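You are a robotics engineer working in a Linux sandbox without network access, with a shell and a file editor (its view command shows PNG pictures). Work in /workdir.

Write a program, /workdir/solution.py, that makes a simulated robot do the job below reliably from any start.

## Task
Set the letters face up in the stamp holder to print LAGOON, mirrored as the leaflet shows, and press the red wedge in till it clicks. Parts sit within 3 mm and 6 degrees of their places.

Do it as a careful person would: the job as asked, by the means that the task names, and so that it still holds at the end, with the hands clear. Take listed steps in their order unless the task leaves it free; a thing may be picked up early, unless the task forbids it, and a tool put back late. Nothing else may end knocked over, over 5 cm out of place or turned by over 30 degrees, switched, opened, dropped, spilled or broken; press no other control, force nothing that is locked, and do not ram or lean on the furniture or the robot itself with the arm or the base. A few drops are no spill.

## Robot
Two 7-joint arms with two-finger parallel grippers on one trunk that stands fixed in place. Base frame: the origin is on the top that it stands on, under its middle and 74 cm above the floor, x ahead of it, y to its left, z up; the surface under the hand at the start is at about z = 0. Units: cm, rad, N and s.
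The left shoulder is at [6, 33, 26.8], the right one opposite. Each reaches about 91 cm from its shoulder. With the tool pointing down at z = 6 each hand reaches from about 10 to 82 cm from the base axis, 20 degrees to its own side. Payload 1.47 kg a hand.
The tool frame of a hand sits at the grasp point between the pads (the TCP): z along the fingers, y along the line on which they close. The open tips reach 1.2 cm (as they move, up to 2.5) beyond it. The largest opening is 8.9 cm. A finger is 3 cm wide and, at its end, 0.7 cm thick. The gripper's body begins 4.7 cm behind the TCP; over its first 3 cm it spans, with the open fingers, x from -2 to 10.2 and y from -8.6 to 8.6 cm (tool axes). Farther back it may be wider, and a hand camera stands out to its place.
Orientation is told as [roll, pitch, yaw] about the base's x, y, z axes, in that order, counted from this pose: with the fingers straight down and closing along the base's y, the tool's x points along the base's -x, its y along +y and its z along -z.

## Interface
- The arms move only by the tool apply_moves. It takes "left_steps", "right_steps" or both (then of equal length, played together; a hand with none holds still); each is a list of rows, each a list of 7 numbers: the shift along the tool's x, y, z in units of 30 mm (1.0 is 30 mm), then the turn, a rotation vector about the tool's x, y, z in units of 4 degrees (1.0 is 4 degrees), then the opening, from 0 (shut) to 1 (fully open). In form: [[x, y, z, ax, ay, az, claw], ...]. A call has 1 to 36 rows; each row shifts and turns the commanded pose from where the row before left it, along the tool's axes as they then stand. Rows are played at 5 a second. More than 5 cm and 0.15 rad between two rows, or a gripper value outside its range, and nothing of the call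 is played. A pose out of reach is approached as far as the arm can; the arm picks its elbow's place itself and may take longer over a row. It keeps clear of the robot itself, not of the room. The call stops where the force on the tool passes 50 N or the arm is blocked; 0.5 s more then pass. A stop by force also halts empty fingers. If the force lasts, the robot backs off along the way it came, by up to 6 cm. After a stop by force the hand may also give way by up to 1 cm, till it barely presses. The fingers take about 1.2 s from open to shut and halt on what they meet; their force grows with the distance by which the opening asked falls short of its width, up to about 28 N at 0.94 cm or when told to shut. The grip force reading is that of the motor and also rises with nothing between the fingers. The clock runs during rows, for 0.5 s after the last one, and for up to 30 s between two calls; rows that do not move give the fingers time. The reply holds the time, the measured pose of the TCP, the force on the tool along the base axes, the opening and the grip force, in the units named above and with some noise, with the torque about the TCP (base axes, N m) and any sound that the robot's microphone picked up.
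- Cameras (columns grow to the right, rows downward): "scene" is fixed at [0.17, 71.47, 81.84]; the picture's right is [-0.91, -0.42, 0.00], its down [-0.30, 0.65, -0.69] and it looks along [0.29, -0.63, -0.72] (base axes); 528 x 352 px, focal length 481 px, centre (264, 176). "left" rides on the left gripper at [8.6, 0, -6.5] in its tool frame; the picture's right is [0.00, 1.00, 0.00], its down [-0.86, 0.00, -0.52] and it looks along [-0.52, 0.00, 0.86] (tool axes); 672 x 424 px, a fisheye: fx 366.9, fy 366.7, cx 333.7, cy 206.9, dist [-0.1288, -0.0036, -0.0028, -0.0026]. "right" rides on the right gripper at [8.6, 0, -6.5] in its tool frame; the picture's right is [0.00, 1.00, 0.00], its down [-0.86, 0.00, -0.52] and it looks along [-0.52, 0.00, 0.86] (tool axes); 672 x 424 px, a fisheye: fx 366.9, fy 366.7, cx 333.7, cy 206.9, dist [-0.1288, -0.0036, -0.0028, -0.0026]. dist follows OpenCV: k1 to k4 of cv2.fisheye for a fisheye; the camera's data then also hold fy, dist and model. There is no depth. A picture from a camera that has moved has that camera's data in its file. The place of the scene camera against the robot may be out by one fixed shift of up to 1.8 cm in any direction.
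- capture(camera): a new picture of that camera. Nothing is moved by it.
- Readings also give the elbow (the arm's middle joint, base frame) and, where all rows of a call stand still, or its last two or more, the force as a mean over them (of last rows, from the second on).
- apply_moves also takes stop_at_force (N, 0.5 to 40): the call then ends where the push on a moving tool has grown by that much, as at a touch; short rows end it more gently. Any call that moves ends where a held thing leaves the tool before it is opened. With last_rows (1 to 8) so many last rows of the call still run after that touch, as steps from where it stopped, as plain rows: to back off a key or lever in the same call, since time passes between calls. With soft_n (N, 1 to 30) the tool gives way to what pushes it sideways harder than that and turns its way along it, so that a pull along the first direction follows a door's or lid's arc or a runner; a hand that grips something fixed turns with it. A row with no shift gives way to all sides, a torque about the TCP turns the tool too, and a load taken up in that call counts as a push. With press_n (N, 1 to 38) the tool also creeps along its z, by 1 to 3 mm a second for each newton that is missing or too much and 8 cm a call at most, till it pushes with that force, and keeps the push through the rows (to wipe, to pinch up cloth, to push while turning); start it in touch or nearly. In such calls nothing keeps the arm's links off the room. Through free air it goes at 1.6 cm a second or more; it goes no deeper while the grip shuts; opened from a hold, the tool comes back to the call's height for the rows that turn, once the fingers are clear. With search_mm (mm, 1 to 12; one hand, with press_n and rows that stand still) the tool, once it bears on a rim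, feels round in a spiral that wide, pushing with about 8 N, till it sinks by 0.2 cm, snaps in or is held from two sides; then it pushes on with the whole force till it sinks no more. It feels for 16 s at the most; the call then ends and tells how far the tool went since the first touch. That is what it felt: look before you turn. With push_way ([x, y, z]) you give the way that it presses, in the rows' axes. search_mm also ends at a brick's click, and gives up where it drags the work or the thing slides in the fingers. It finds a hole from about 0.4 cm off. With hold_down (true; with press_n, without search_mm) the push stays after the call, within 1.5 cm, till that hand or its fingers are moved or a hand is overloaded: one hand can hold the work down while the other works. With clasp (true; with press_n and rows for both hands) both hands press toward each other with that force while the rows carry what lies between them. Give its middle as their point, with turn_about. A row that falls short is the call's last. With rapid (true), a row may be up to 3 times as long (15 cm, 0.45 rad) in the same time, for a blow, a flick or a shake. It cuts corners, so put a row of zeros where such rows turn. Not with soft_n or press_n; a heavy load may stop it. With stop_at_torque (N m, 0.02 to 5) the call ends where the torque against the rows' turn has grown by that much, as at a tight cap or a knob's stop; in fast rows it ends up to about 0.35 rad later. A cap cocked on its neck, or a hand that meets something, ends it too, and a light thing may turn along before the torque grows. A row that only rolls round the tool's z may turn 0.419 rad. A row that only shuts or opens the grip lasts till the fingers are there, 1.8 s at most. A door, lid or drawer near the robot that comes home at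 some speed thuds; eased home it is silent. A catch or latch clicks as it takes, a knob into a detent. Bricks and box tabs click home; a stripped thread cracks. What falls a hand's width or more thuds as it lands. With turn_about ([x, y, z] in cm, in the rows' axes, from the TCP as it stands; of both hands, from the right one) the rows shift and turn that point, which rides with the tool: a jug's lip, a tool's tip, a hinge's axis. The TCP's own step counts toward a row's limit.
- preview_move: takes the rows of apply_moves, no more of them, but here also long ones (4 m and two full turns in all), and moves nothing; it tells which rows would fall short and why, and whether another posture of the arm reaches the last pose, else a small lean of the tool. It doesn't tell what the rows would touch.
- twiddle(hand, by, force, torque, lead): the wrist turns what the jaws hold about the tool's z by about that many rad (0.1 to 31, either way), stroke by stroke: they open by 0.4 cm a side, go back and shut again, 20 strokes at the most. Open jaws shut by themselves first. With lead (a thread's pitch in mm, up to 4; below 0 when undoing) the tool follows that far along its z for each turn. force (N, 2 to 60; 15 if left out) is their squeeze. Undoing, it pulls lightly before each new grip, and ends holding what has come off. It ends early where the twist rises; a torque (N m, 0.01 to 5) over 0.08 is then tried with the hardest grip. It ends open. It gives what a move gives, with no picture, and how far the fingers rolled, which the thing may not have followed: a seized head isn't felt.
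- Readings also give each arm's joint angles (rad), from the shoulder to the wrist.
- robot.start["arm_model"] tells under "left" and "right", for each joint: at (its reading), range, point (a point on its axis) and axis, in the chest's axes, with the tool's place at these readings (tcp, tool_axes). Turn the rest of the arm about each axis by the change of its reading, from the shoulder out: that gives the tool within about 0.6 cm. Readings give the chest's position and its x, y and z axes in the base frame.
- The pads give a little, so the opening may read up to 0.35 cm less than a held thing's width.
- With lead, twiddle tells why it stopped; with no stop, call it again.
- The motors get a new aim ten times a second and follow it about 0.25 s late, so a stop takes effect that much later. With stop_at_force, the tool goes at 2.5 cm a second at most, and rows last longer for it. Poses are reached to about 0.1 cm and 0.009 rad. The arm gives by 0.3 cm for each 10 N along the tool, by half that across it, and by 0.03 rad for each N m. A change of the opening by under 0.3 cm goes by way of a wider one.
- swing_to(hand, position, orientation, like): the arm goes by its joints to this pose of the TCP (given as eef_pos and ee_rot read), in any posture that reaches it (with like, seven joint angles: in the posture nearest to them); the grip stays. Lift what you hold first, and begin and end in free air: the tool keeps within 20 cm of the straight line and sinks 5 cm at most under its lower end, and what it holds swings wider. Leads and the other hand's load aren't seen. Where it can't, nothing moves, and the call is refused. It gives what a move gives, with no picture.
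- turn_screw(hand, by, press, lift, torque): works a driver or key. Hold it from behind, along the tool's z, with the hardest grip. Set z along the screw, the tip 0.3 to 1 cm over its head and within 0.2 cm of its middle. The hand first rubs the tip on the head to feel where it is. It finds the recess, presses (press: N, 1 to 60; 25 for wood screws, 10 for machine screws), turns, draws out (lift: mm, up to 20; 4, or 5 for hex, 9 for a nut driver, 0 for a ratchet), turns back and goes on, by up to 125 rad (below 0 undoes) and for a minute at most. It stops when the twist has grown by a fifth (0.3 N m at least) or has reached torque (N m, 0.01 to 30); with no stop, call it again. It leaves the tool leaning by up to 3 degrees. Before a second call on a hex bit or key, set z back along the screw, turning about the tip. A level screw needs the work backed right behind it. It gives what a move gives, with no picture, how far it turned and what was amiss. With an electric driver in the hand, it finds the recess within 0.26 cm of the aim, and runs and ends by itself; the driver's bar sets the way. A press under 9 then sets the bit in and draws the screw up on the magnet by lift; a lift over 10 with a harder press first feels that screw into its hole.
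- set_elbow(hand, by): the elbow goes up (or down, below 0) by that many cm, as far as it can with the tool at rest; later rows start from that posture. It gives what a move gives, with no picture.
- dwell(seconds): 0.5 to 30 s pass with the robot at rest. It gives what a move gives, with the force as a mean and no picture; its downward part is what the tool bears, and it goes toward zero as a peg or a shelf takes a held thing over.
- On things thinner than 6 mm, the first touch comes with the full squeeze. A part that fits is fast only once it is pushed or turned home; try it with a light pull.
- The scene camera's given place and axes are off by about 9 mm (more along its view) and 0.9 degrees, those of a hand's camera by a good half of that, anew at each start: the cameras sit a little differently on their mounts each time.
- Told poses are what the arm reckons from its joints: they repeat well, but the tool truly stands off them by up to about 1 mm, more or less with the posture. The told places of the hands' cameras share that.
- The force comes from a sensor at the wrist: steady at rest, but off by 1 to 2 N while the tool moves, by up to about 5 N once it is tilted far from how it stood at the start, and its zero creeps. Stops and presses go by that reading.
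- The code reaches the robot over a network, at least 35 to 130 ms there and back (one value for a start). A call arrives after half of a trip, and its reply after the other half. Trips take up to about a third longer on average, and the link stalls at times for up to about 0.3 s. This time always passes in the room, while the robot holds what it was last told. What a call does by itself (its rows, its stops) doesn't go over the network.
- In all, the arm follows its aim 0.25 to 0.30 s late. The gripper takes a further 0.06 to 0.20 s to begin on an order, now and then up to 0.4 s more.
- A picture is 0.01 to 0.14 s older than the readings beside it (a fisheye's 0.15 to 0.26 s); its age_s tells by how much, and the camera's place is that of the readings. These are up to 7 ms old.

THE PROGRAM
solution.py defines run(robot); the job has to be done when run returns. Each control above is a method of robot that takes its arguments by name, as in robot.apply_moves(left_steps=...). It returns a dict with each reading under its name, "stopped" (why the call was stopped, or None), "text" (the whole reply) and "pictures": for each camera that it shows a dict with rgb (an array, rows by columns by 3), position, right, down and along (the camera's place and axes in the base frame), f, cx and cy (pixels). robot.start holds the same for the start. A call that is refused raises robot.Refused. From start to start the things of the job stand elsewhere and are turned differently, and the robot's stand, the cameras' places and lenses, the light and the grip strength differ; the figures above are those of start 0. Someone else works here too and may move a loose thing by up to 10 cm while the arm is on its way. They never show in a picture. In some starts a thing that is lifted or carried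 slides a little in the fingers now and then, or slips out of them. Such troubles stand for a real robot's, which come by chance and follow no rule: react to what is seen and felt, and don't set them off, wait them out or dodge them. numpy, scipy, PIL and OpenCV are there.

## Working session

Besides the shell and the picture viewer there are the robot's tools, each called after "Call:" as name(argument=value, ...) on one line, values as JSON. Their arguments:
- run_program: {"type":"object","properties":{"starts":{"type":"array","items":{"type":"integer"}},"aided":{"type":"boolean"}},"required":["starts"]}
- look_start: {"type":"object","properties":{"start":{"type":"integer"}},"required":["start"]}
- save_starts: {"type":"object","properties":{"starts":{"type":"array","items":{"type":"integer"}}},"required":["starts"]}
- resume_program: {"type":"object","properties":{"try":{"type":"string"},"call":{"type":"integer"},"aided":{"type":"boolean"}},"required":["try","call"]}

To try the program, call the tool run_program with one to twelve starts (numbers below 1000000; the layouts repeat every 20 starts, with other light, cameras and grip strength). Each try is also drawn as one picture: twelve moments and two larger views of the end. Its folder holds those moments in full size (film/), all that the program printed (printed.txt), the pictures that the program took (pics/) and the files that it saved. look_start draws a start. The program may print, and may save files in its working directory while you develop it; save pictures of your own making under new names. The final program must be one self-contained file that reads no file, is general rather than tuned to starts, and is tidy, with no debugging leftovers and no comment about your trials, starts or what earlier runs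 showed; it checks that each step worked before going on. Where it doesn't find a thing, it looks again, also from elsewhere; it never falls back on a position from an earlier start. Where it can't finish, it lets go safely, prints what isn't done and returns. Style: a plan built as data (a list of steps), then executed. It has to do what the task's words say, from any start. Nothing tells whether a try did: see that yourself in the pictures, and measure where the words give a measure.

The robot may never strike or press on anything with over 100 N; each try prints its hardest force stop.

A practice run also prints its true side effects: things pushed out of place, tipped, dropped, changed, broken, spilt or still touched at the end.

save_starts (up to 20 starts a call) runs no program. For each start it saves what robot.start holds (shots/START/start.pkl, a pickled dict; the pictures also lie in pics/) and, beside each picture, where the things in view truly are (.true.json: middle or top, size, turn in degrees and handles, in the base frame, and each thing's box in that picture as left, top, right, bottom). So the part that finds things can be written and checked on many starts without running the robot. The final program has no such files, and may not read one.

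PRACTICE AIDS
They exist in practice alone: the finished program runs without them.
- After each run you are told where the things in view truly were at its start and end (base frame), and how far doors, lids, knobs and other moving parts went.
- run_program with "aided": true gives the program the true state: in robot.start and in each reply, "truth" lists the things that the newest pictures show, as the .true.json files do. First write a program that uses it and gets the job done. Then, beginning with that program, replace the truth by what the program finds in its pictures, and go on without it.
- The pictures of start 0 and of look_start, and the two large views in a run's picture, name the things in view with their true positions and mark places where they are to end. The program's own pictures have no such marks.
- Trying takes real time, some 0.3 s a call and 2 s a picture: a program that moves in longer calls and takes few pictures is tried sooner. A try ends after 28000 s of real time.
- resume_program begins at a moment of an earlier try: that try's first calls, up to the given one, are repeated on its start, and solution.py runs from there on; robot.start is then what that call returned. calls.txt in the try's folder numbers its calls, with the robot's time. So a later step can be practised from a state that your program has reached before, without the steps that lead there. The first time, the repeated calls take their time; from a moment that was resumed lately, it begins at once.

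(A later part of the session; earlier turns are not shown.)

View /workdir/m_scene.png

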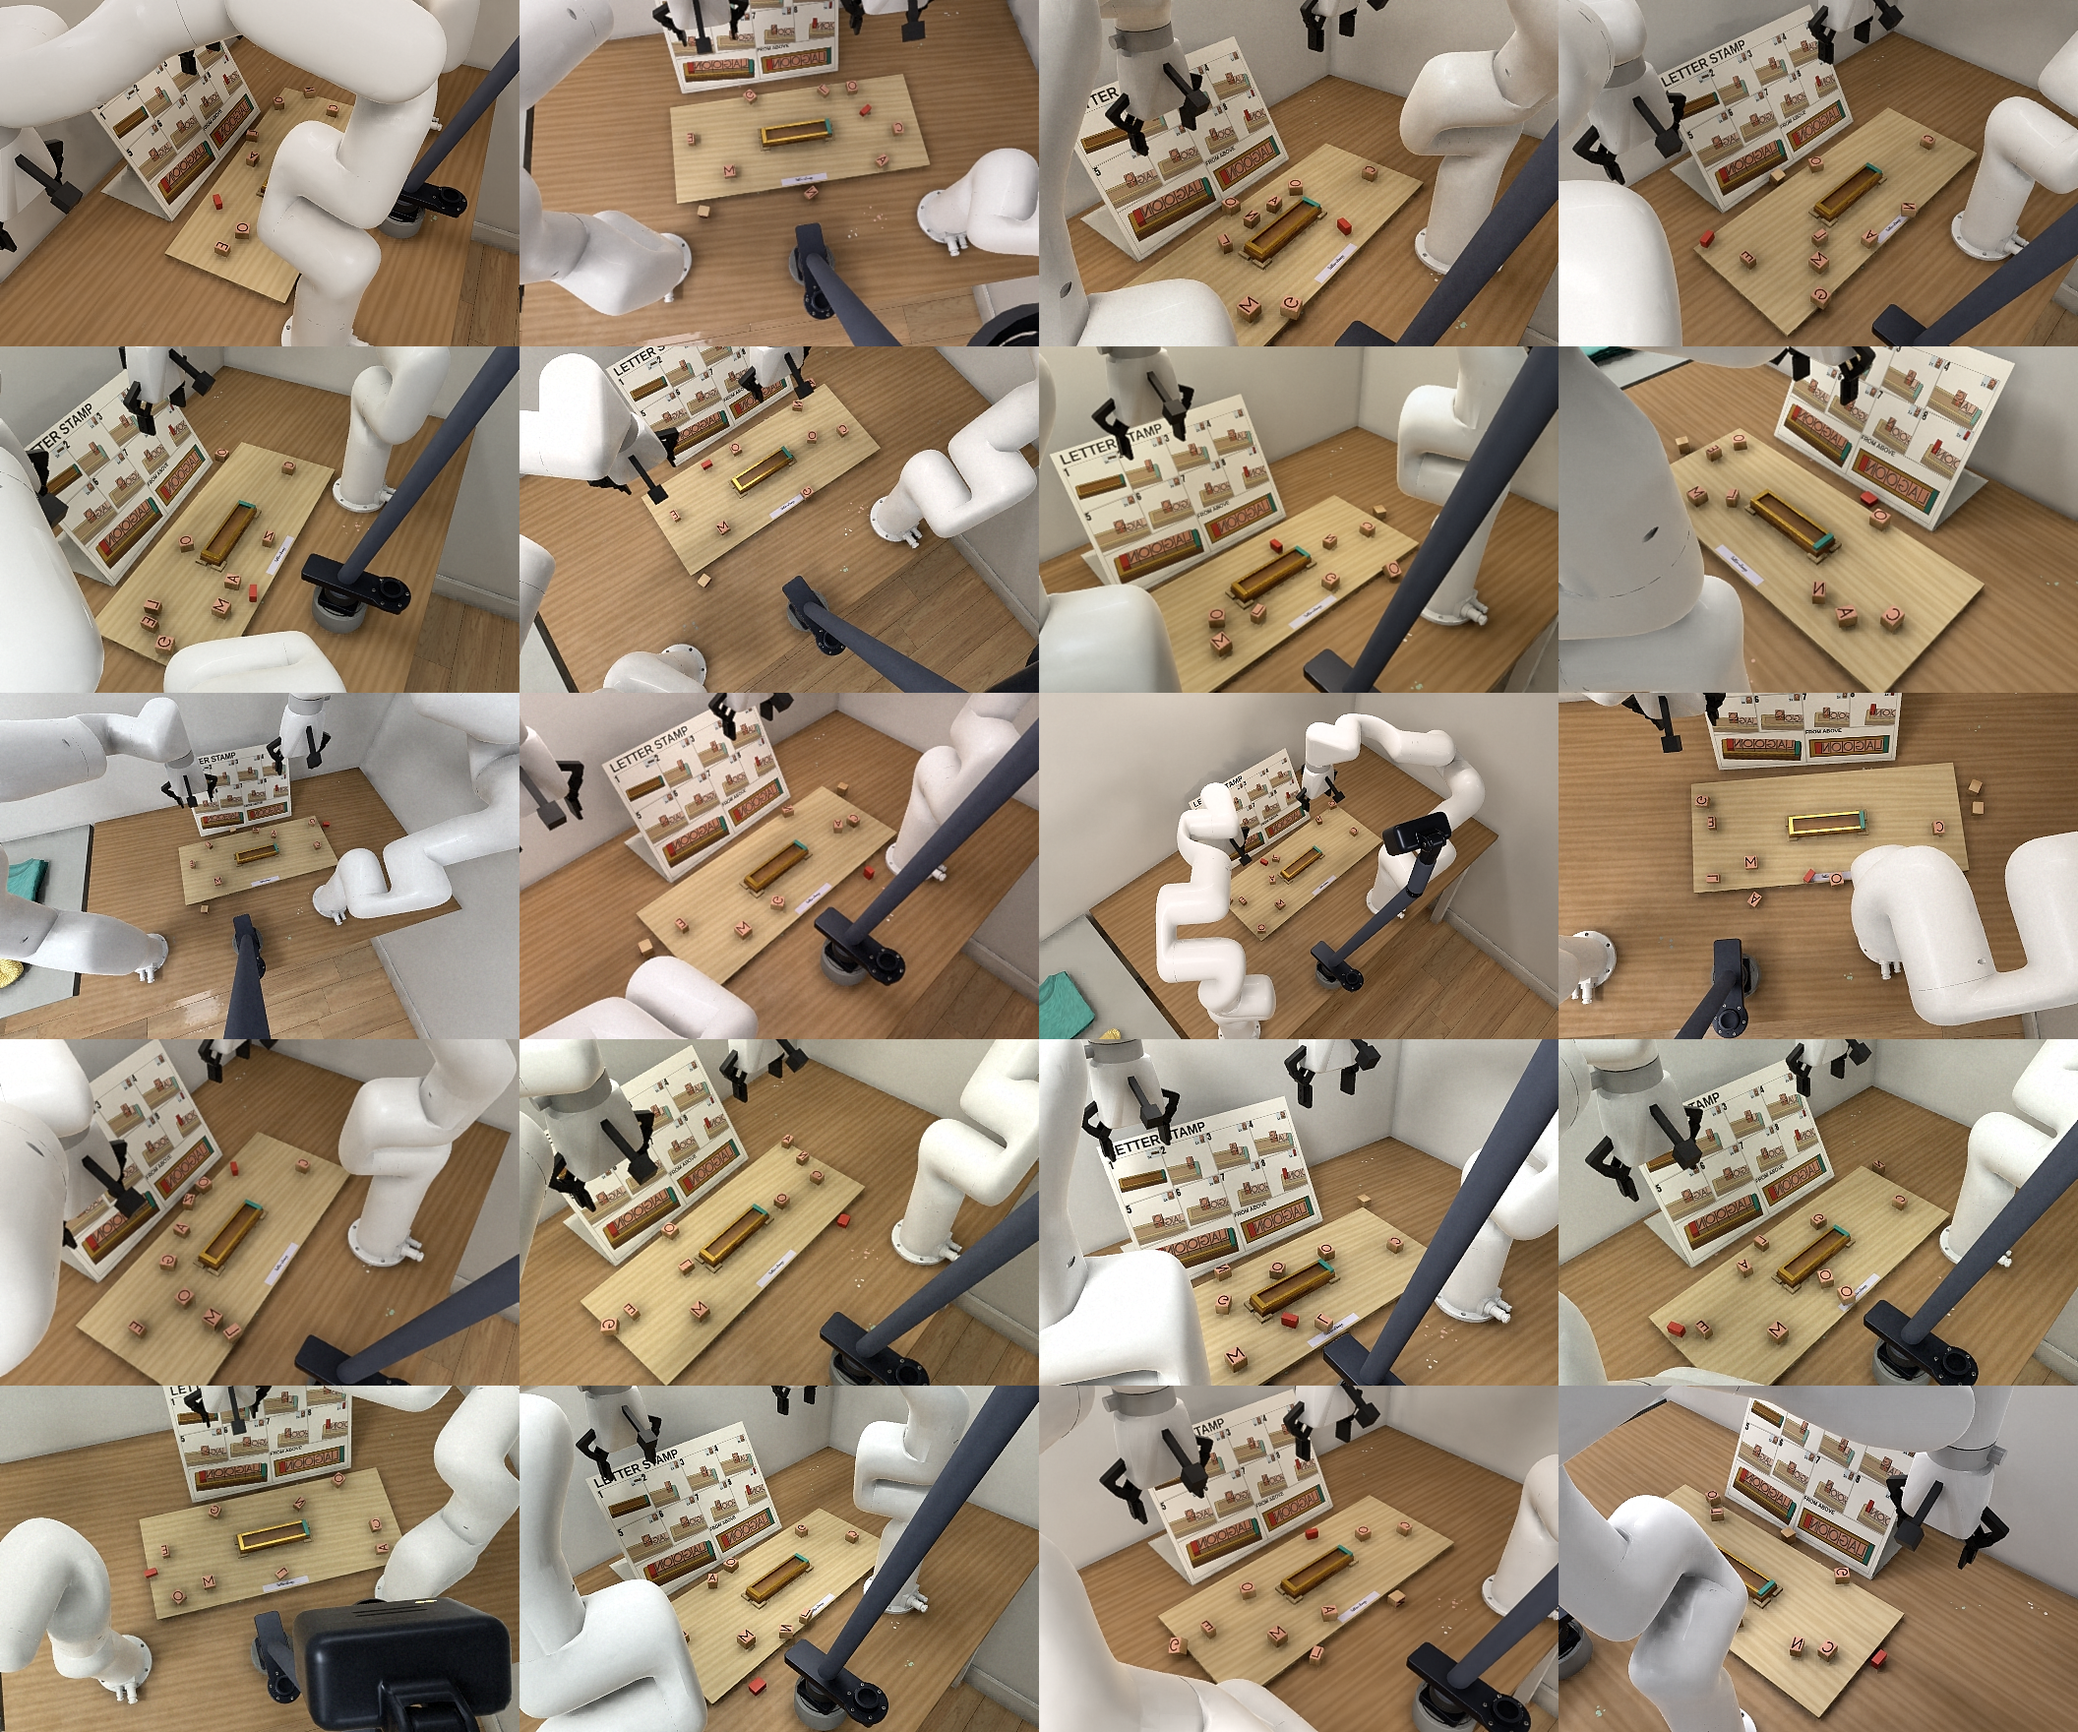

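View /workdir/r0.png

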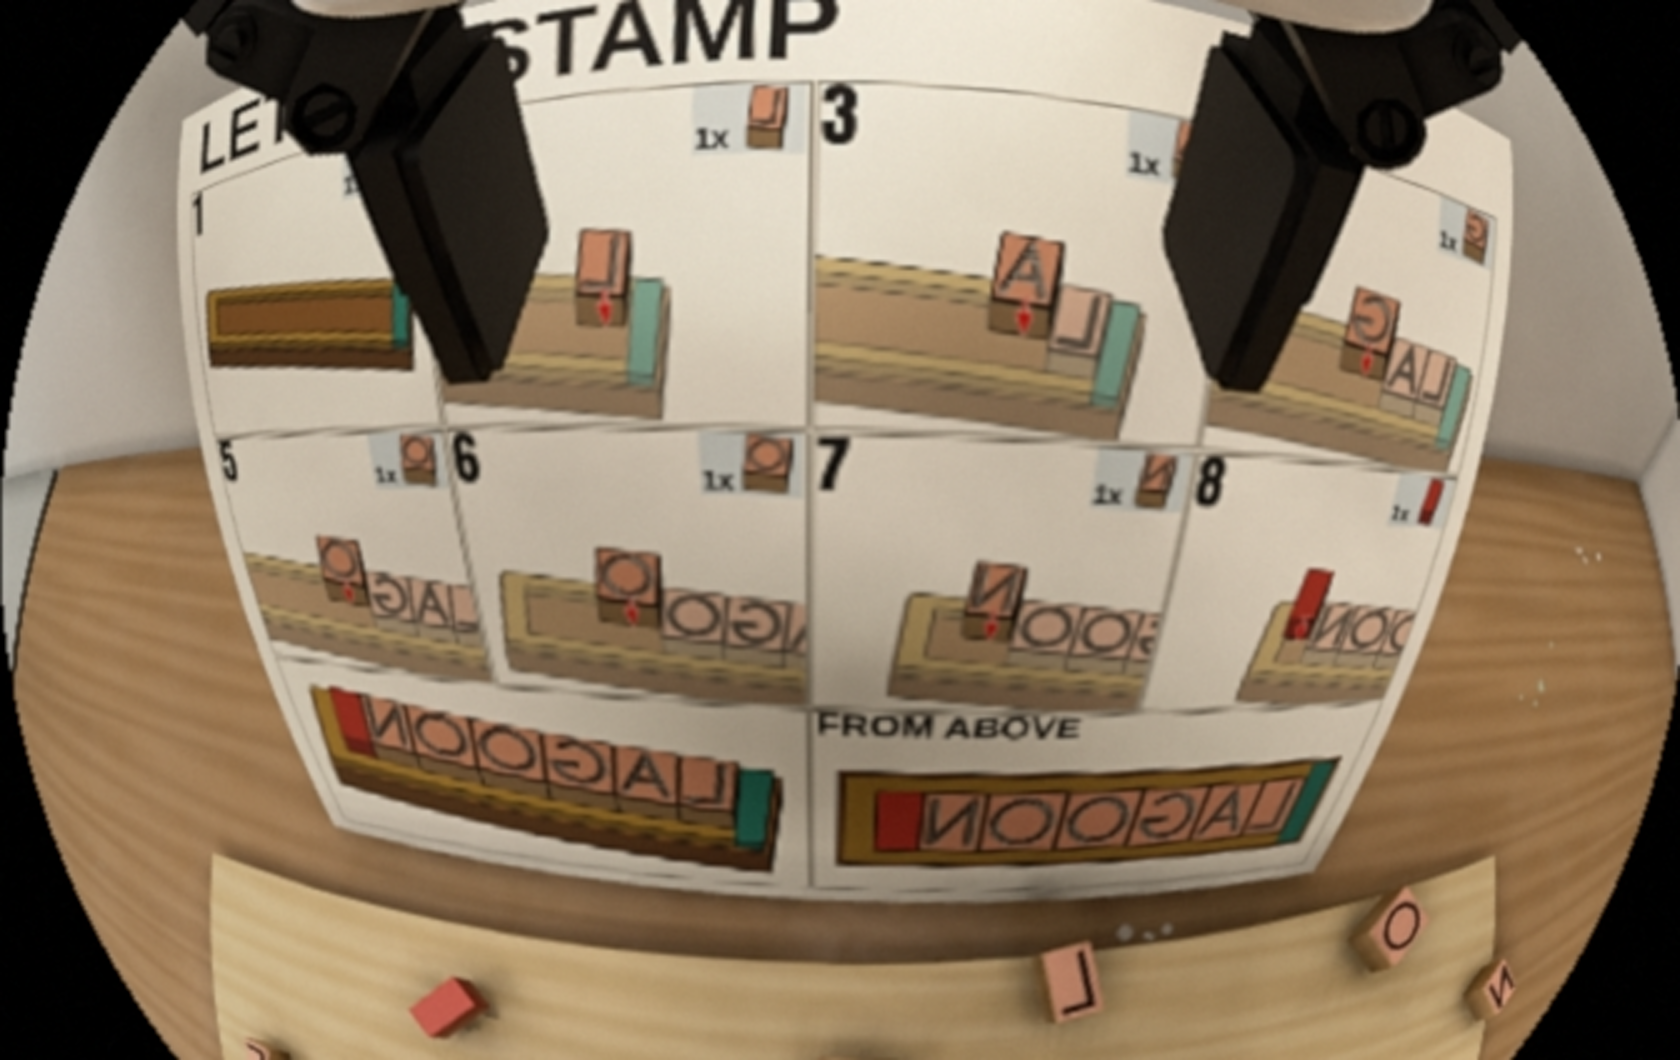

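Call:
look_start(start=9)

```text
time: 0.0
left_eef_pos: [38.01, 31.45, 34.77]
left_ee_rot: [0.0, 0.0, 0.002]
left_wrist_force: [0.0, 0.0, 0.0]
left_ft_torque: [0.0, 0.0, 0.0]
left_finger_gap: 8.89
left_gripper_force: 0.0
left_joint angles: [1.374, -0.955, -0.766, 2.136, -0.614, 1.759, -2.405]
left_elbow: [5.3, 55.0, 46.79]
right_eef_pos: [37.9, -9.91, 34.33]
right_ee_rot: [0.0, -0.002, 0.002]
right_wrist_force: [0.0, 0.0, 0.0]
right_ft_torque: [0.0, 0.0, 0.0]
right_finger_gap: 8.89
right_gripper_force: 0.0
right_joint angles: [0.833, -0.291, -0.175, 2.005, -0.051, 1.424, -2.47]
right_elbow: [4.3, -36.19, 56.4]
chest position: [-0.01, -0.0, 26.8]
chest axes: [[1.0, 0.0004, 0.0], [-0.0004, 1.0, 0.0], [0.0, 0.0, 1.0]]
pictures: runs/002_start9/pics/000_scene.png, runs/002_start9/pics/000_right.png, runs/002_start9/pics/000_left.png
```

Call:
look_start(start=3)

```text
time: 0.0
left_eef_pos: [44.64, 12.24, 26.99]
left_ee_rot: [0.0, 0.0, 0.002]
left_wrist_force: [0.0, 0.0, 0.0]
left_ft_torque: [0.0, 0.0, 0.0]
left_finger_gap: 8.88
left_gripper_force: 0.1
left_joint angles: [0.895, -0.138, -0.38, 2.059, -0.054, 1.211, -2.602]
left_elbow: [7.99, 33.61, 56.51]
right_eef_pos: [38.26, -25.97, 32.62]
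right_ee_rot: [0.0, 0.0, 0.002]
right_wrist_force: [0.0, 0.0, 0.0]
right_ft_torque: [0.0, 0.0, 0.0]
right_finger_gap: 8.88
right_gripper_force: 0.1
right_joint angles: [1.272, -0.763, -0.721, 2.203, -0.473, 1.562, -2.431]
right_elbow: [4.18, -50.6, 50.7]
chest position: [0.01, 0.0, 26.81]
chest axes: [[1.0, 0.0004, 0.0], [-0.0004, 1.0, 0.0], [0.0, 0.0, 1.0]]
pictures: runs/003_start3/pics/000_scene.png, runs/003_start3/pics/000_right.png, runs/003_start3/pics/000_left.png
```

View /workdir/runs/002_start9/pics/000_scene.png

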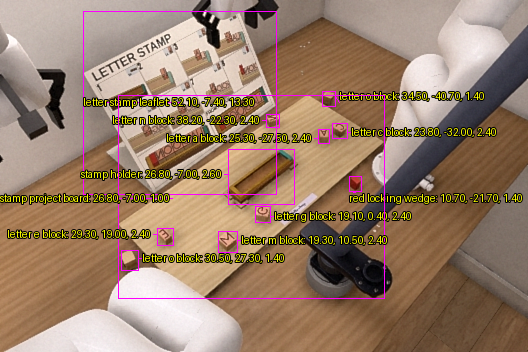

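View /workdir/runs/002_start9/pics/000_right.png

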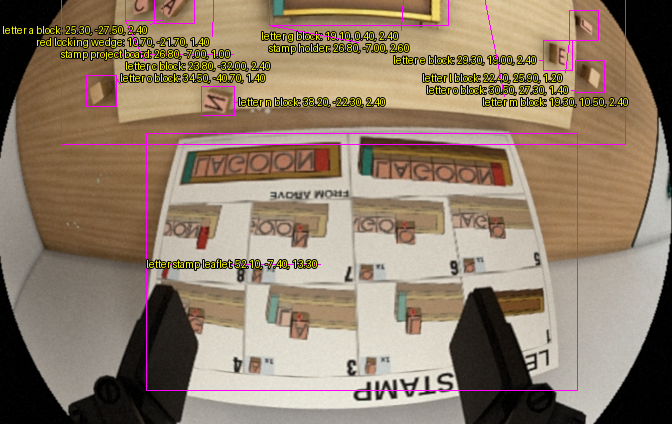

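```bash
cd /workdir; python3 -c "
import pickle,cv2,numpy as np
ims=[]
for s in [1,4,5,9,14,15]:
    d=pickle.load(open(f'shots/{s}/start.pkl','rb'))
    for c in ['left','right']:
        ims.append(d['pictures'][c]['rgb'][::-1,::-1,::-1])
cv2.imwrite('m_hand.png',np.vstack([np.hstack(ims[i*3:i*3+3]) for i in range(4)]))
"; cat shots/9/pics/000_right.true.json
```

```text
{"time_s": 0.0, "things": [{"name": "letter l block", "centre": [22.4, 25.9, 1.2], "size": [1.8, 2.8, 2.5], "yaw": -10.0, "tilt": 0, "foot_top_z": [0.0, 2.5], "box": [569, 10, 598, 40]}, {"name": "letter a block", "centre": [25.3, -27.5, 2.4], "size": [2.1, 2.8, 2.5], "yaw": 46.0, "tilt": 0, "foot_top_z": [1.2, 3.7], "box": [154, -14, 194, 23]}, {"name": "letter g block", "centre": [19.1, 0.4, 2.4], "size": [2.4, 2.8, 2.5], "yaw": 125.0, "tilt": 0, "foot_top_z": [1.2, 3.7], "box": [405, -69, 447, -35]}, {"name": "letter o block", "centre": [34.5, -40.7, 1.4], "size": [2.6, 2.8, 2.5], "yaw": -167.0, "tilt": 90, "foot_top_z": [0.0, 2.8], "box": [86, 75, 116, 106]}, {"name": "letter o block", "centre": [30.5, 27.3, 1.4], "size": [2.6, 2.8, 2.5], "yaw": 166.0, "tilt": 90, "foot_top_z": [0.0, 2.8], "box": [575, 60, 604, 92]}, {"name": "letter n block", "centre": [38.2, -22.3, 2.4], "size": [2.0, 2.8, 2.5], "yaw": 161.0, "tilt": 0, "foot_top_z": [1.2, 3.7], "box": [201, 86, 234, 115]}, {"name": "red locking wedge", "centre": [10.7, -21.7, 1.4], "size": [1.4, 2.8, 2.2], "yaw": -97.0, "tilt": 90, "foot_top_z": [0.0, 2.8], "box": [216, -105, 248, -83]}, {"name": "letter stamp leaflet", "centre": [52.1, -7.4, 13.3], "size": [42.0, 19.3, 26.5], "yaw": -88.0, "tilt": 0, "foot_top_z": [0.0, 26.5], "box": [146, 133, 577, 390]}, {"name": "stamp holder", "centre": [26.8, -7.0, 2.6], "size": [17.4, 4.5, 2.8], "yaw": -90.0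, "tilt": 0, "foot_top_z": [1.2, 4.0], "box": [269, -20, 448, 25]}, {"name": "stamp project board", "centre": [26.8, -7.0, 1.0], "size": [62.0, 26.0, 2.0], "yaw": -90.0, "tilt": 0, "foot_top_z": [0.0, 2.0], "box": [61, -40, 625, 144]}, {"name": "letter e block", "centre": [29.3, 19.0, 2.4], "size": [1.6, 2.8, 2.5], "yaw": -90.0, "tilt": 0, "foot_top_z": [1.2, 3.7], "box": [543, 40, 572, 70]}, {"name": "letter c block", "centre": [23.8, -32.0, 2.4], "size": [2.2, 2.8, 2.5], "yaw": -90.0, "tilt": 0, "foot_top_z": [1.2, 3.7], "box": [125, -14, 163, 20]}, {"name": "letter m block", "centre": [19.3, 10.5, 2.4], "size": [2.7, 2.8, 2.5], "yaw": -90.0, "tilt": 0, "foot_top_z": [1.2, 3.7], "box": [482, -48, 526, -13]}]}
```

View /workdir/m_hand.png

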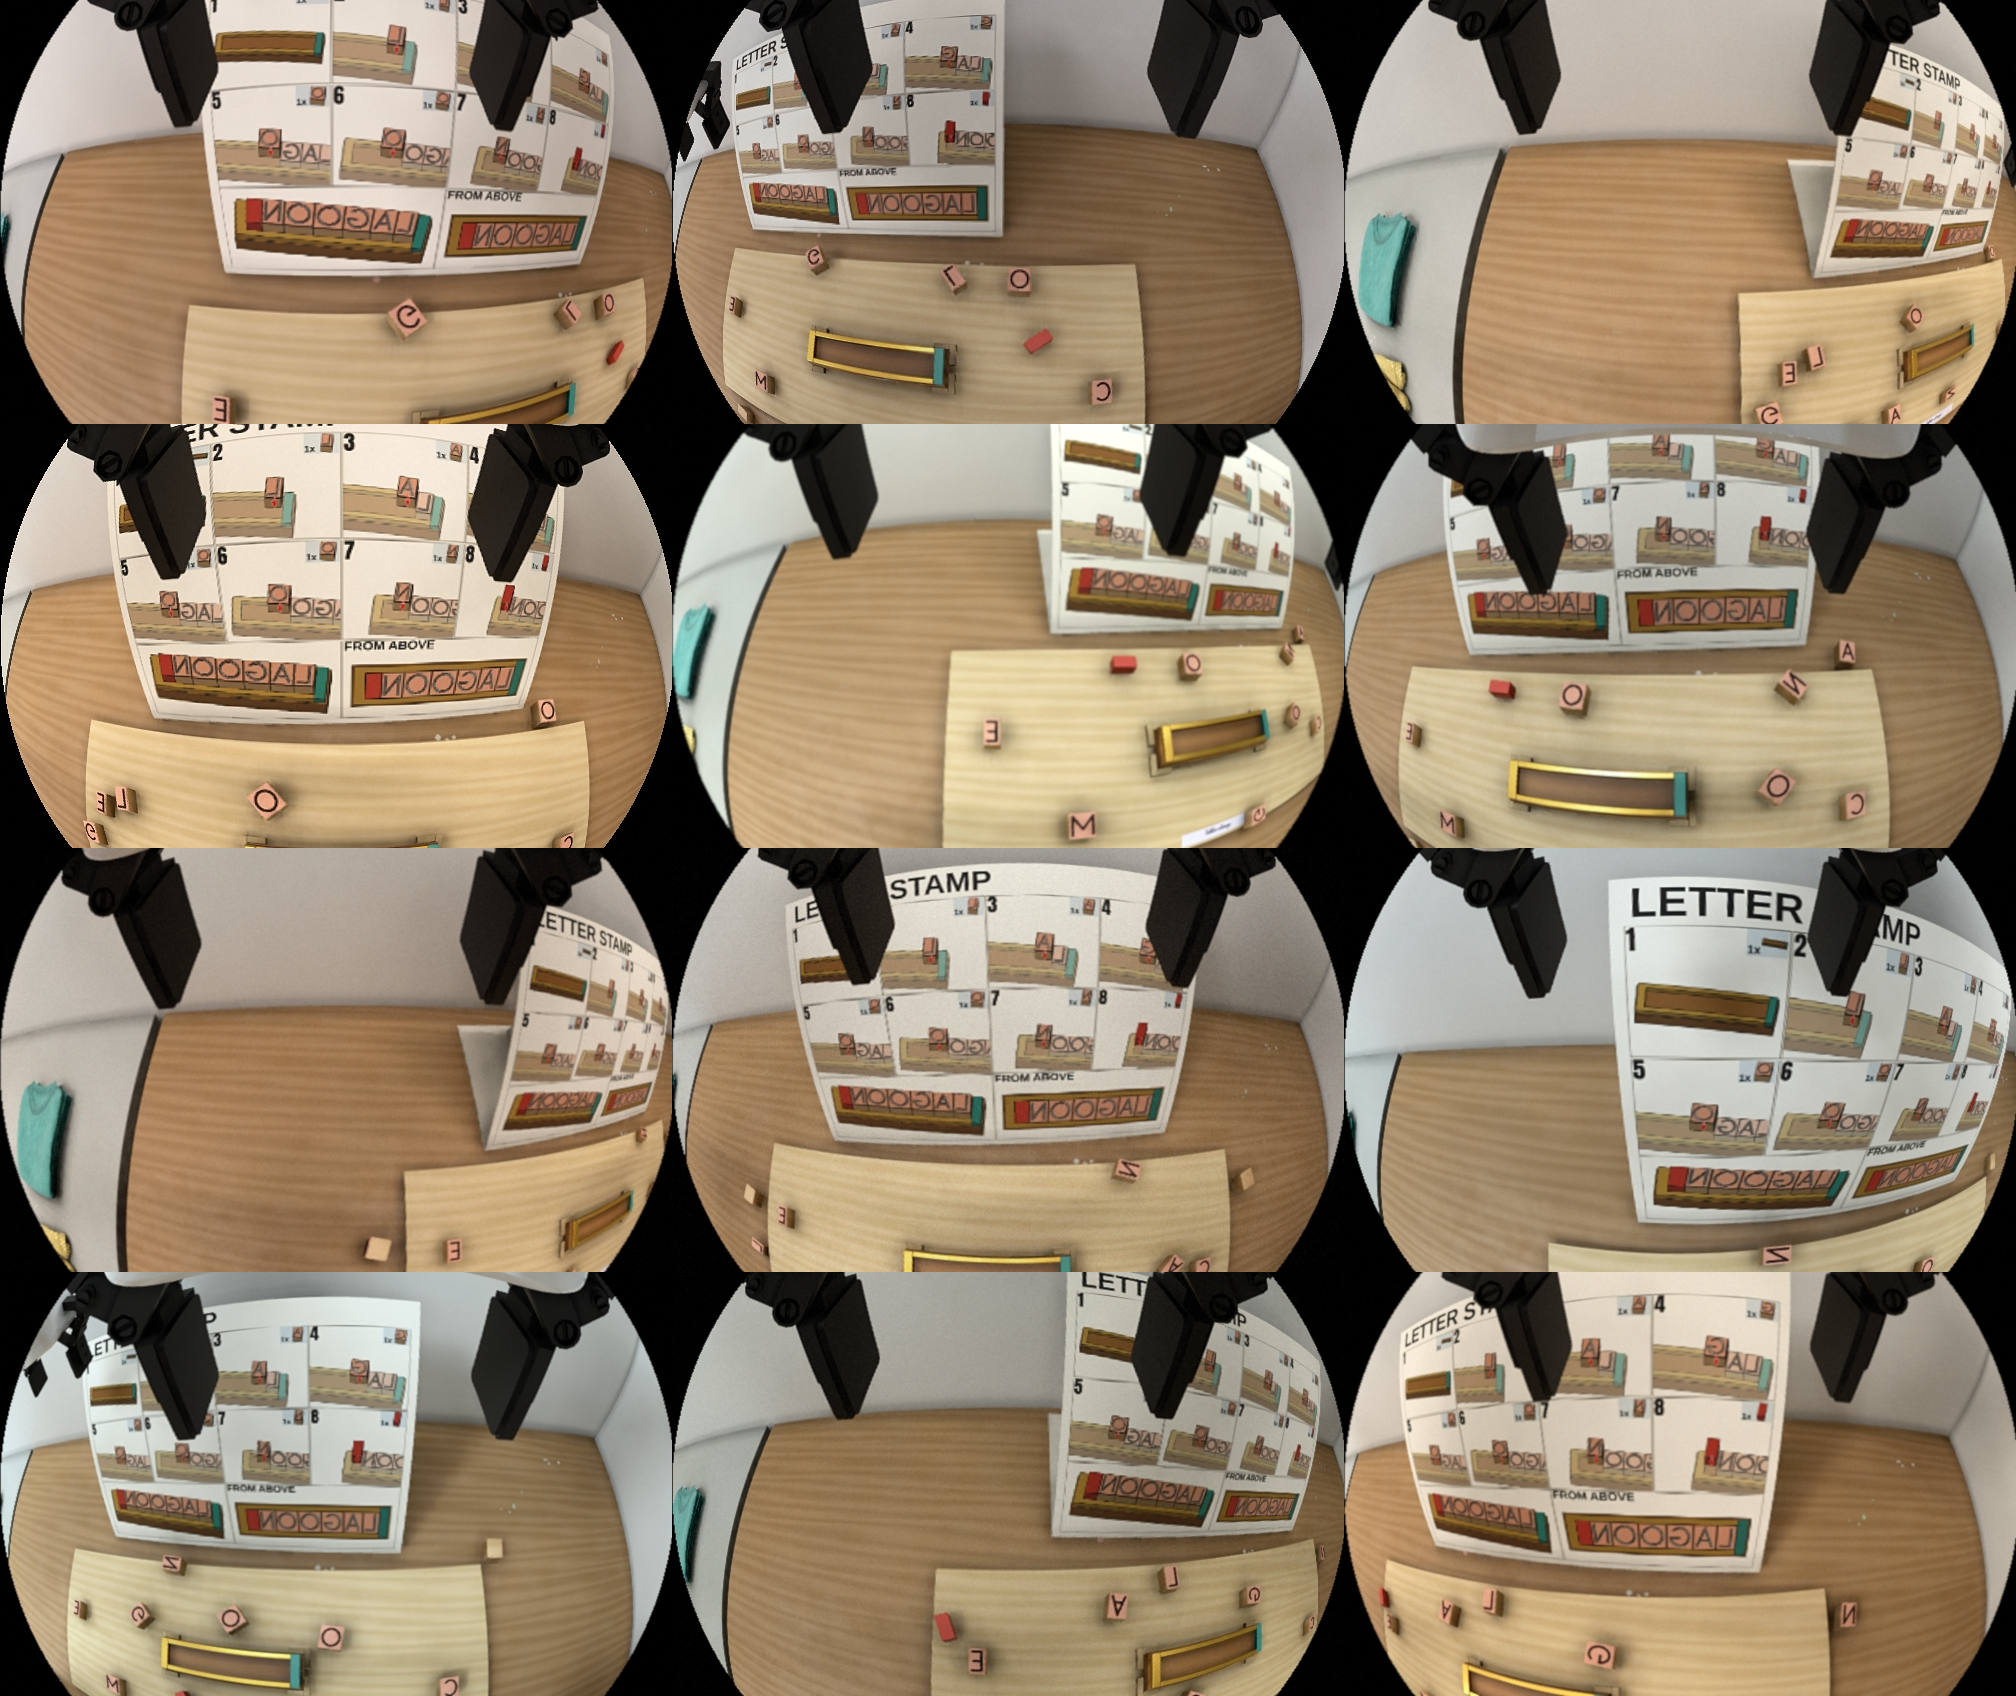

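```bash
cd /workdir; mkdir -p dev; cat > dev/basic.py <<'EOF'
import numpy as np, os, pickle, time
from scipy.spatial.transform import Rotation as Rot
DOWN = np.diag([-1.0, 1.0, -1.0])
def rpy(r,p,y): return Rot.from_euler('xyz',[r,p,y]).as_matrix()@DOWN
def ori(yaw, tilt=0.0):
    "yaw about z, tilt about the tool's y (deg)"
    return rpy(0,0,np.radians(yaw))@Rot.from_rotvec([0,np.radians(tilt),0]).as_matrix()
class B:
    def __init__(s, robot):
        s.r=robot; s.last=dict(robot.start); s.claw={'left':1.0,'right':1.0}
    def pose(s,h):
        return np.array(s.last[h+'_eef_pos'],float), rpy(*s.last[h+'_ee_rot'])
    def rows(s,h,p,R,claw=None,step=4.5,astep=0.14):
        p0,R0=s.pose(h); p=np.array(p,float)
        if R is None: R=R0
        rv=Rot.from_matrix(R0.T@R).as_rotvec()
        n=max(1,int(np.ceil(max(np.linalg.norm(p-p0)/step,np.linalg.norm(rv)/astep))))
        rows=[]
        c=s.claw[h] if claw is None else claw
        for i in range(n):
            Ri=R0@Rot.from_rotvec(rv*i/n).as_matrix()
            rows.append([*map(float,Ri.T@(p-p0)/n/3),*map(float,rv/n/np.radians(4)),float(c)])
        return rows
    def go(s,h,p,R=None,claw=None,step=4.5,astep=0.14,hold=0,quiet=False,**kw):
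        rows=s.rows(h,p,R,claw,step,astep)
        if claw is not None: s.claw[h]=claw
        rows+= [[0]*6+[s.claw[h]]]*hold
        for i in range(0,len(rows),36):
            rep=s.r.apply_moves(**{h+'_steps':rows[i:i+36]},**kw); s.last.update(rep)
            if rep['stopped']: break
        if not quiet: s.show(h,'go %s'%np.round(p,2),rep)
        return rep
    def show(s,h,tag,rep):
        print(tag,'| t',rep.get('time'),rep.get(h+'_eef_pos'),rep.get(h+'_ee_rot'),'F',rep.get(h+'_wrist_force'),'gap',rep.get(h+'_finger_gap'),rep.get(h+'_gripper_force'),'stop',rep['stopped'],'pics',list(rep.get('pictures',{}) or {}), [l for l in rep['text'].split('\n') if not l.startswith(('left_','right_','chest','time'))])
    def cap(s,c):
        rep=s.r.capture(camera=c); s.last.update(rep); return rep
EOF
cat > dev/e1.py <<'EOF'
def run(robot):
    print(os.getcwd(), os.listdir('.'), [a for a in dir(robot) if not a.startswith('_')])
    b=B(robot)
    print(robot.start.keys())
    h='right'
    rep=b.go(h,[26,-15,20],ori(0))
    print(rep['text']); print(rep.keys())
    rep=b.go('left',[30,35,30],ori(0))
    rep=b.cap(h); print(rep['text']); print(rep.keys()); print(rep.get('truth'))
    H=np.array([26.8,-7,0])
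    def look(c,yaw,tilt,d):
        R=ori(yaw,tilt); along=R@np.array([-0.517,0,0.856]); p=np.array(c)-d*along-R@np.array([8.6,0,-6.5])
        b.go(h,p,R); b.cap(h)
    look(H+[0,0,3],0,0,16)
    look(H+[0,-6,3],0,0,13.5)
    look(H+[0,6,3],0,0,13.5)
    look(H+[0,6,3],0,30,14)
    look(H+[0,-6,3],0,30,14)
    look(H+[0,-4,3],0,-15,16)
    look(H+[0,6,3],90,0,14)
    look(H+[0,-6,3],90,0,14)
    look(H+[0,-6,3],-90,0,14)
    look(H+[0,6,3],-90,0,14)
    p,R=b.pose(h)
    rep=robot.preview_move(right_steps=b.rows(h,[10.7,-21.7,2],ori(0)))
    print(rep)
    b.cap('scene')
EOF
cat dev/basic.py dev/e1.py > solution.py
```

```text
(no output)
```

Call:
run_program(starts=[14], aided=true)

```text
start 14: the program ran to its end; ended at 26 s after 25 calls; force stops 0; side effects: none; picture: runs/004_start14/film.png
truly, at the start (base frame, cm): letter l block middle [16.4, -5.8, 2.4], turned 105.0 degrees; letter a block middle [41.5, -40.1, 1.1], turned 17.0 degrees; letter g block middle [31.2, 5.8, 2.4], turned 45.0 degrees; letter o block middle [31.0, -18.8, 2.4], turned -99.0 degrees; letter o block middle [32.6, -7.4, 2.4], turned -143.0 degrees; letter n block middle [38.9, 1.5, 2.4], turned 177.0 degrees; red locking wedge middle [20.6, -1.5, 2.3], turned -59.0 degrees; letter stamp leaflet middle [52.3, -6.6, 13.3], turned -91.0 degrees; letter e block middle [29.3, 19.0, 2.4], turned -90.0 degrees; stamp holder middle [26.8, -7.0, 2.6], turned -90.0 degrees; letter c block middle [23.8, -32.0, 2.4], turned -90.0 degrees; stamp project board middle [26.8, -7.0, 1.0], turned -90.0 degrees; letter m block middle [19.3, 10.5, 2.4], turned -90.0 degrees
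truly, at the end (base frame, cm): letter l block middle [16.4, -5.8, 2.4], turned 105.0 degrees; letter a block middle [41.5, -40.1, 1.1], turned 17.0 degrees; letter g block middle [31.2, 5.8, 2.4], turned 45.0 degrees; letter o block middle [31.0, -18.8, 2.4], turned -99.0 degrees; letter o block middle [32.6, -7.4, 2.4], turned -143.0 degrees; letter n block middle [38.9, 1.5, 2.4], turned 177.0 degrees; red locking wedge middle [20.6, -1.5, 2.3], turned -59.0 degrees; stamp holder middle [26.8, -7.0, 2.6], turned -90.0 degrees; stamp project board middle [26.8, -7.0, 1.0], turned -90.0 degrees; letter m block middle [19.3, 10.5, 2.4], turned -90.0 degrees; letter e block middle [29.3, 19.0, 2.4], turned -90.0 degrees; letter stamp leaflet middle [52.3, -6.6, 13.3], turned -91.0 degrees; letter c block middle [23.8, -32.0, 2.4], turned -90.0 degrees
0.0, -0.007, -1.569] F [-0.1, 0.1, 0.2] gap 8.88 0.2 stop None pics [] ["right joints allow a turn about the tool's z of: [4.712, -3.142]"]
go [26.8  -2.36  8.48] | t 25.5 [26.75, -2.39, 8.45] [-0.004, -0.007, -1.566] F [0.0, -0.2, 0.2] gap 8.88 0.1 stop None pics [] ["right joints allow a turn about the tool's z of: [3.491, -3.316]"]
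{'stopped': None, 'text': 'right hand would fall short: row 10, 11, 12 (row 10: joint 4 at its end (1 is at the shoulder); short by 1.2 cm and 0.07 rad; no clear posture reaches the last pose from here)', 'right hand would fall short': 'row 10, 11, 12 (row 10: joint 4 at its end (1 is at the shoulder); short by 1.2 cm and 0.07 rad; no clear posture reaches the last pose from here)', 'truth': [{'name': 'letter l block', 'centre': [16.4, -5.8, 2.4], 'size': [1.8, 2.8, 2.5], 'yaw': 105.0, 'tilt': 0, 'foot_top_z': [1.2, 3.7]}, {'name': 'letter a block', 'centre': [41.5, -40.1, 1.1], 'size': [2.1, 2.8, 2.5], 'yaw': 17.0, 'tilt': 90, 'foot_top_z': [0.0, 2.1]}, {'name': 'letter g block', 'centre': [31.2, 5.8, 2.4], 'size': [2.4, 2.8, 2.5], 'yaw': 45.0, 'tilt': 0, 'foot_top_z': [1.2, 3.7]}, {'name': 'letter o block', 'centre': [31.0, -18.8, 2.4], 'size': [2.6, 2.8, 2.5], 'yaw': -99.0, 'tilt': 0, 'foot_top_z': [1.2, 3.7]}, {'name': 'letter o block', 'centre': [32.6, -7.4, 2.4], 'size': [2.6, 2.8, 2.5], 'yaw': -143.0, 'tilt': 0, 'foot_top_z': [1.2, 3.7]}, {'name': 'letter n block', 'centre': [38.9, 1.5, 2.4], 'size': [2.0, 2.8, 2.5], 'yaw': 177.0, 'tilt': 0, 'foot_top_z': [1.2, 3.7]}, {'name': 'red locking wedge', 'centre': [20.6, -1.5, 2.3], 'size': [1.4, 2.8, 2.2], 'yaw': -59.0, 'tilt': 0, 'foot_top_z': [1.2, 3.4]}, {'name': 'stamp holder', 'centre': [26.8, -7.0, 2.6], 'size': [17.4, 4.5, 2.8], 'yaw': -90.0, 'tilt': 0, 'foot_top_z': [1.2, 4.0]}, {'name': 'stamp project board', 'centre': [26.8, -7.0, 1.0], 'size': [62.0, 26.0, 2.0], 'yaw': -90.0, 'tilt': 0, 'foot_top_z': [0.0, 2.0]}, {'name': 'letter m block', 'centre': [19.3, 10.5, 2.4], 'size': [2.7, 2.8, 2.5], 'yaw': -90.0, 'tilt': 0, 'foot_top_z': [1.2, 3.7]}, {'name': 'letter e block', 'centre': [29.3, 19.0, 2.4], 'size': [1.6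, 2.8, 2.5], 'yaw': -90.0, 'tilt': 0, 'foot_top_z': [1.2, 3.7]}, {'name': 'letter stamp leaflet', 'centre': [52.3, -6.6, 13.3], 'size': [42.0, 19.3, 26.5], 'yaw': -91.0, 'tilt': 0, 'foot_top_z': [0.0, 26.5]}, {'name': 'letter c block', 'centre': [23.8, -32.0, 2.4], 'size': [2.2, 2.8, 2.5], 'yaw': -90.0, 'tilt': 0, 'foot_top_z': [1.2, 3.7]}], 'pictures': {}}
```

```bash
cd /workdir; ls -R runs/004_start14 | head -70; cut -c1-400 runs/004_start14/printed.txt | head -80; cat runs/004_start14/calls.txt | cut -c1-200 | head -10
```

```text
runs/004_start14:
calls.txt
film
film.png
pics
printed.txt
solution.py

runs/004_start14/film:
00_0s.png
01_5s.png
02_5s.png
03_12s.png
04_12s.png
05_18s.png
06_18s.png
07_24s.png
08_24s.png
09_26s.png
10_26s.png
11_26s.png

runs/004_start14/pics:
000_left.json
000_left.png
000_right.json
000_right.png
000_scene.json
000_scene.png
003_right.json
003_right.png
006_right.json
006_right.png
008_right.json
008_right.png
010_right.json
010_right.png
012_right.json
012_right.png
015_right.json
015_right.png
017_right.json
017_right.png
020_right.json
020_right.png
022_right.json
022_right.png
025_right.json
025_right.png
027_right.json
027_right.png
029_scene.json
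029_scene.png
/workdir/runs/004_start14 ['.link', 'solution.py', 'printed.txt', 'pics'] ['Refused', 'start']
dict_keys(['stopped', 'text', 'time', 'left_eef_pos', 'left_ee_rot', 'left_wrist_force', 'left_ft_torque', 'left_finger_gap', 'left_gripper_force', 'left_joint angles', 'left_elbow', 'right_eef_pos', 'right_ee_rot', 'right_wrist_force', 'right_ft_torque', 'right_finger_gap', 'right_gripper_force', 'right_joint angles', 'right_elbow', 'chest position', 'chest axes', 'truth', 'pictures', 'arm_model'
go [ 26 -15  20] | t 1.6 [25.95, -15.04, 19.98] [-0.004, 0.0, 0.002] F [-0.1, -0.3, -0.3] gap 8.88 0.0 stop None pics [] ["right joints allow a turn about the tool's z of: [6.283, -1.92]"]
time: 1.6
left_eef_pos: [48.21, 9.78, 29.65]
left_ee_rot: [0.0, 0.0, 0.0]
left_wrist_force: [0.0, -0.1, 0.3]
left_ft_torque: [0.02, 0.0, 0.0]
left_finger_gap: 8.88
left_gripper_force: 0.0
left_joint angles: [0.403, 0.009, 0.099, 1.834, -0.002, 1.299, -2.637]
left_elbow: [10.79, 30.4, 56.08]
right_eef_pos: [25.95, -15.04, 19.98]
right_ee_rot: [-0.004, 0.0, 0.002]
right_wrist_force: [-0.1, -0.3, -0.3]
right_ft_torque: [0.04, 0.0, 0.0]
right_finger_gap: 8.88
right_gripper_force: 0.0
right_joint angles: [1.1, -0.74, -0.326, 2.716, -0.241, 1.154, -2.187]
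right_elbow: [0.19, -48.09, 51.8]
right joints allow a turn about the tool's z of: [6.283, -1.92]
chest position: [0.01, 0.02, 26.81]
chest axes: [[1.0, 0.0, 0.0], [0.0, 1.0, 0.0], [0.0, 0.0, 1.0]]
dict_keys(['stopped', 'text', 'time', 'left_eef_pos', 'left_ee_rot', 'left_wrist_force', 'left_ft_torque', 'left_finger_gap', 'left_gripper_force', 'left_joint angles', 'left_elbow', 'right_eef_pos', 'right_ee_rot', 'right_wrist_force', 'right_ft_torque', 'right_finger_gap', 'right_gripper_force', 'right_joint angles', 'right_elbow', "right joints allow a turn about the tool's z of", 'chest positi
go [30 35 30] | t 3.8 [29.95, 34.88, 29.95] [-0.002, 0.0, 0.0] F [0.2, 0.1, -0.2] gap 8.88 0.0 stop None pics [] ["left joints allow a turn about the tool's z of: [1.571, -6.283]"]
taken
dict_keys(['stopped', 'text', 'taken', 'truth', 'pictures'])
[{'name': 'letter l block', 'centre': [16.4, -5.8, 2.4], 'size': [1.8, 2.8, 2.5], 'yaw': 105.0, 'tilt': 0, 'foot_top_z': [1.2, 3.7]}, {'name': 'letter a block', 'centre': [41.5, -40.1, 1.1], 'size': [2.1, 2.8, 2.5], 'yaw': 17.0, 'tilt': 90, 'foot_top_z': [0.0, 2.1]}, {'name': 'letter g block', 'centre': [31.2, 5.8, 2.4], 'size': [2.4, 2.8, 2.5], 'yaw': 45.0, 'tilt': 0, 'foot_top_z': [1.2, 3.7]}, {
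go [27.13 -7.   10.2 ] | t 5.0 [27.1, -6.98, 10.2] [-0.007, 0.003, 0.002] F [-0.2, 0.1, -0.1] gap 8.88 0.0 stop None pics [] ["right joints allow a turn about the tool's z of: [5.411, -1.571]"]
go [ 28.42 -13.     8.06] | t 6.1 [28.48, -13.0, 8.04] [0.007, -0.003, 0.0] F [0.0, 0.1, 0.0] gap 8.88 0.1 stop None pics [] ["right joints allow a turn about the tool's z of: [6.283, -1.396]"]
go [28.42 -1.    8.06] | t 8.2 [28.46, -1.06, 8.14] [0.0, 0.002, 0.0] F [-0.1, 0.0, 0.1] gap 8.88 0.1 stop None pics [] ["right joints allow a turn about the tool's z of: [5.236, -0.873]"]
go [30.72 -1.    7.07] | t 9.7 [30.63, -0.84, 7.08] [0.012, 0.522, 0.007] F [-0.6, 0.7, -0.5] gap 8.88 0.1 stop None pics [] ["right joints allow a turn about the tool's z of: [6.109, -0.349]"]
go [ 30.72 -13.     7.07] | t 11.8 [30.76, -12.97, 7.05] [-0.009, 0.525, -0.005] F [-0.6, 0.9, -0.2] gap 8.88 0.2 stop None pics [] ["right joints allow a turn about the tool's z of: [6.283, -0.175]"]
go [ 25.25 -11.    10.04] | t 13.7 [25.29, -10.99, 10.03] [0.002, -0.263, -0.002] F [0.3, -0.3, 0.0] gap 8.88 0.1 stop None pics [] ["right joints allow a turn about the tool's z of: [5.76, -1.745]"]
go [26.8   0.36  8.48] | t 17.6 [26.66, 0.28, 8.52] [0.002, 0.0, 1.569] F [0.0, 0.1, 0.0] gap 8.88 0.0 stop None pics [] ["right joints allow a turn about the tool's z of: [6.283, -0.175]"]
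go [ 26.8  -11.64   8.48] | t 18.9 [26.85, -11.68, 8.53] [-0.002, -0.005, 1.569] F [0.0, -0.2, -0.1] gap 8.88 0.1 stop None pics [] ["right joints allow a turn about the tool's z of: [6.283, 0.0]"]
go [ 26.8  -14.36   8.48] | t 24.2 [26.78, -14.31, 8.54] [0.0, -0.007, -1.569] F [-0.1, 0.1, 0.2] gap 8.88 0.2 stop None pics [] ["right joints allow a turn about the tool's z of: [4.712, -3.142]"]
go [26.8  -2.36  8.48] | t 25.5 [26.75, -2.39, 8.45] [-0.004, -0.007, -1.566] F [0.0, -0.2, 0.2] gap 8.88 0.1 stop None pics [] ["right joints allow a turn about the tool's z of: [3.491, -3.316]"]
{'stopped': None, 'text': 'right hand would fall short: row 10, 11, 12 (row 10: joint 4 at its end (1 is at the shoulder); short by 1.2 cm and 0.07 rad; no clear posture reaches the last pose from here)', 'right hand would fall short': 'row 10, 11, 12 (row 10: joint 4 at its end (1 is at the shoulder); short by 1.2 cm and 0.07 rad; no clear posture reaches the last pose from here)', 'truth': [{'na
1 1.6 s apply_moves
2 3.8 s apply_moves
3 3.8 s capture
4 5.0 s apply_moves
5 5.1 s capture
6 6.1 s apply_moves
7 6.2 s capture
8 8.2 s apply_moves
9 8.3 s capture
10 9.7 s apply_moves
```

```bash
cd /workdir; cat > dev/mont.py <<'EOF'
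import sys,cv2,numpy as np
def mont(files,out,cols=3,scale=1.0,rot=False,label=True):
    ims=[]
    for f in files:
        im=cv2.imread(f) if isinstance(f,str) else f
        if rot: im=im[::-1,::-1].copy()
        if scale!=1: im=cv2.resize(im,None,fx=scale,fy=scale,interpolation=cv2.INTER_CUBIC if scale>1 else cv2.INTER_AREA)
        if label and isinstance(f,str): cv2.putText(im,f.split('/')[-1][:-4],(4,14),0,0.5,(0,255,255),1)
        ims.append(im)
    H=max(i.shape[0] for i in ims);W=max(i.shape[1] for i in ims)
    ims=[cv2.copyMakeBorder(i,0,H-i.shape[0],0,W-i.shape[1],0) for i in ims]
    while len(ims)%cols: ims.append(np.zeros_like(ims[0]))
    cv2.imwrite(out,np.vstack([np.hstack(ims[i:i+cols]) for i in range(0,len(ims),cols)]))
if __name__=='__main__':
    mont(sys.argv[4:],sys.argv[1],int(sys.argv[2]),float(sys.argv[3]))
EOF
P=runs/004_start14/pics; python3 dev/mont.py m.png 2 1.4 $P/006_right.png $P/008_right.png $P/010_right.png $P/012_right.png $P/015_right.png $P/020_right.png
```

```text
(no output)
```

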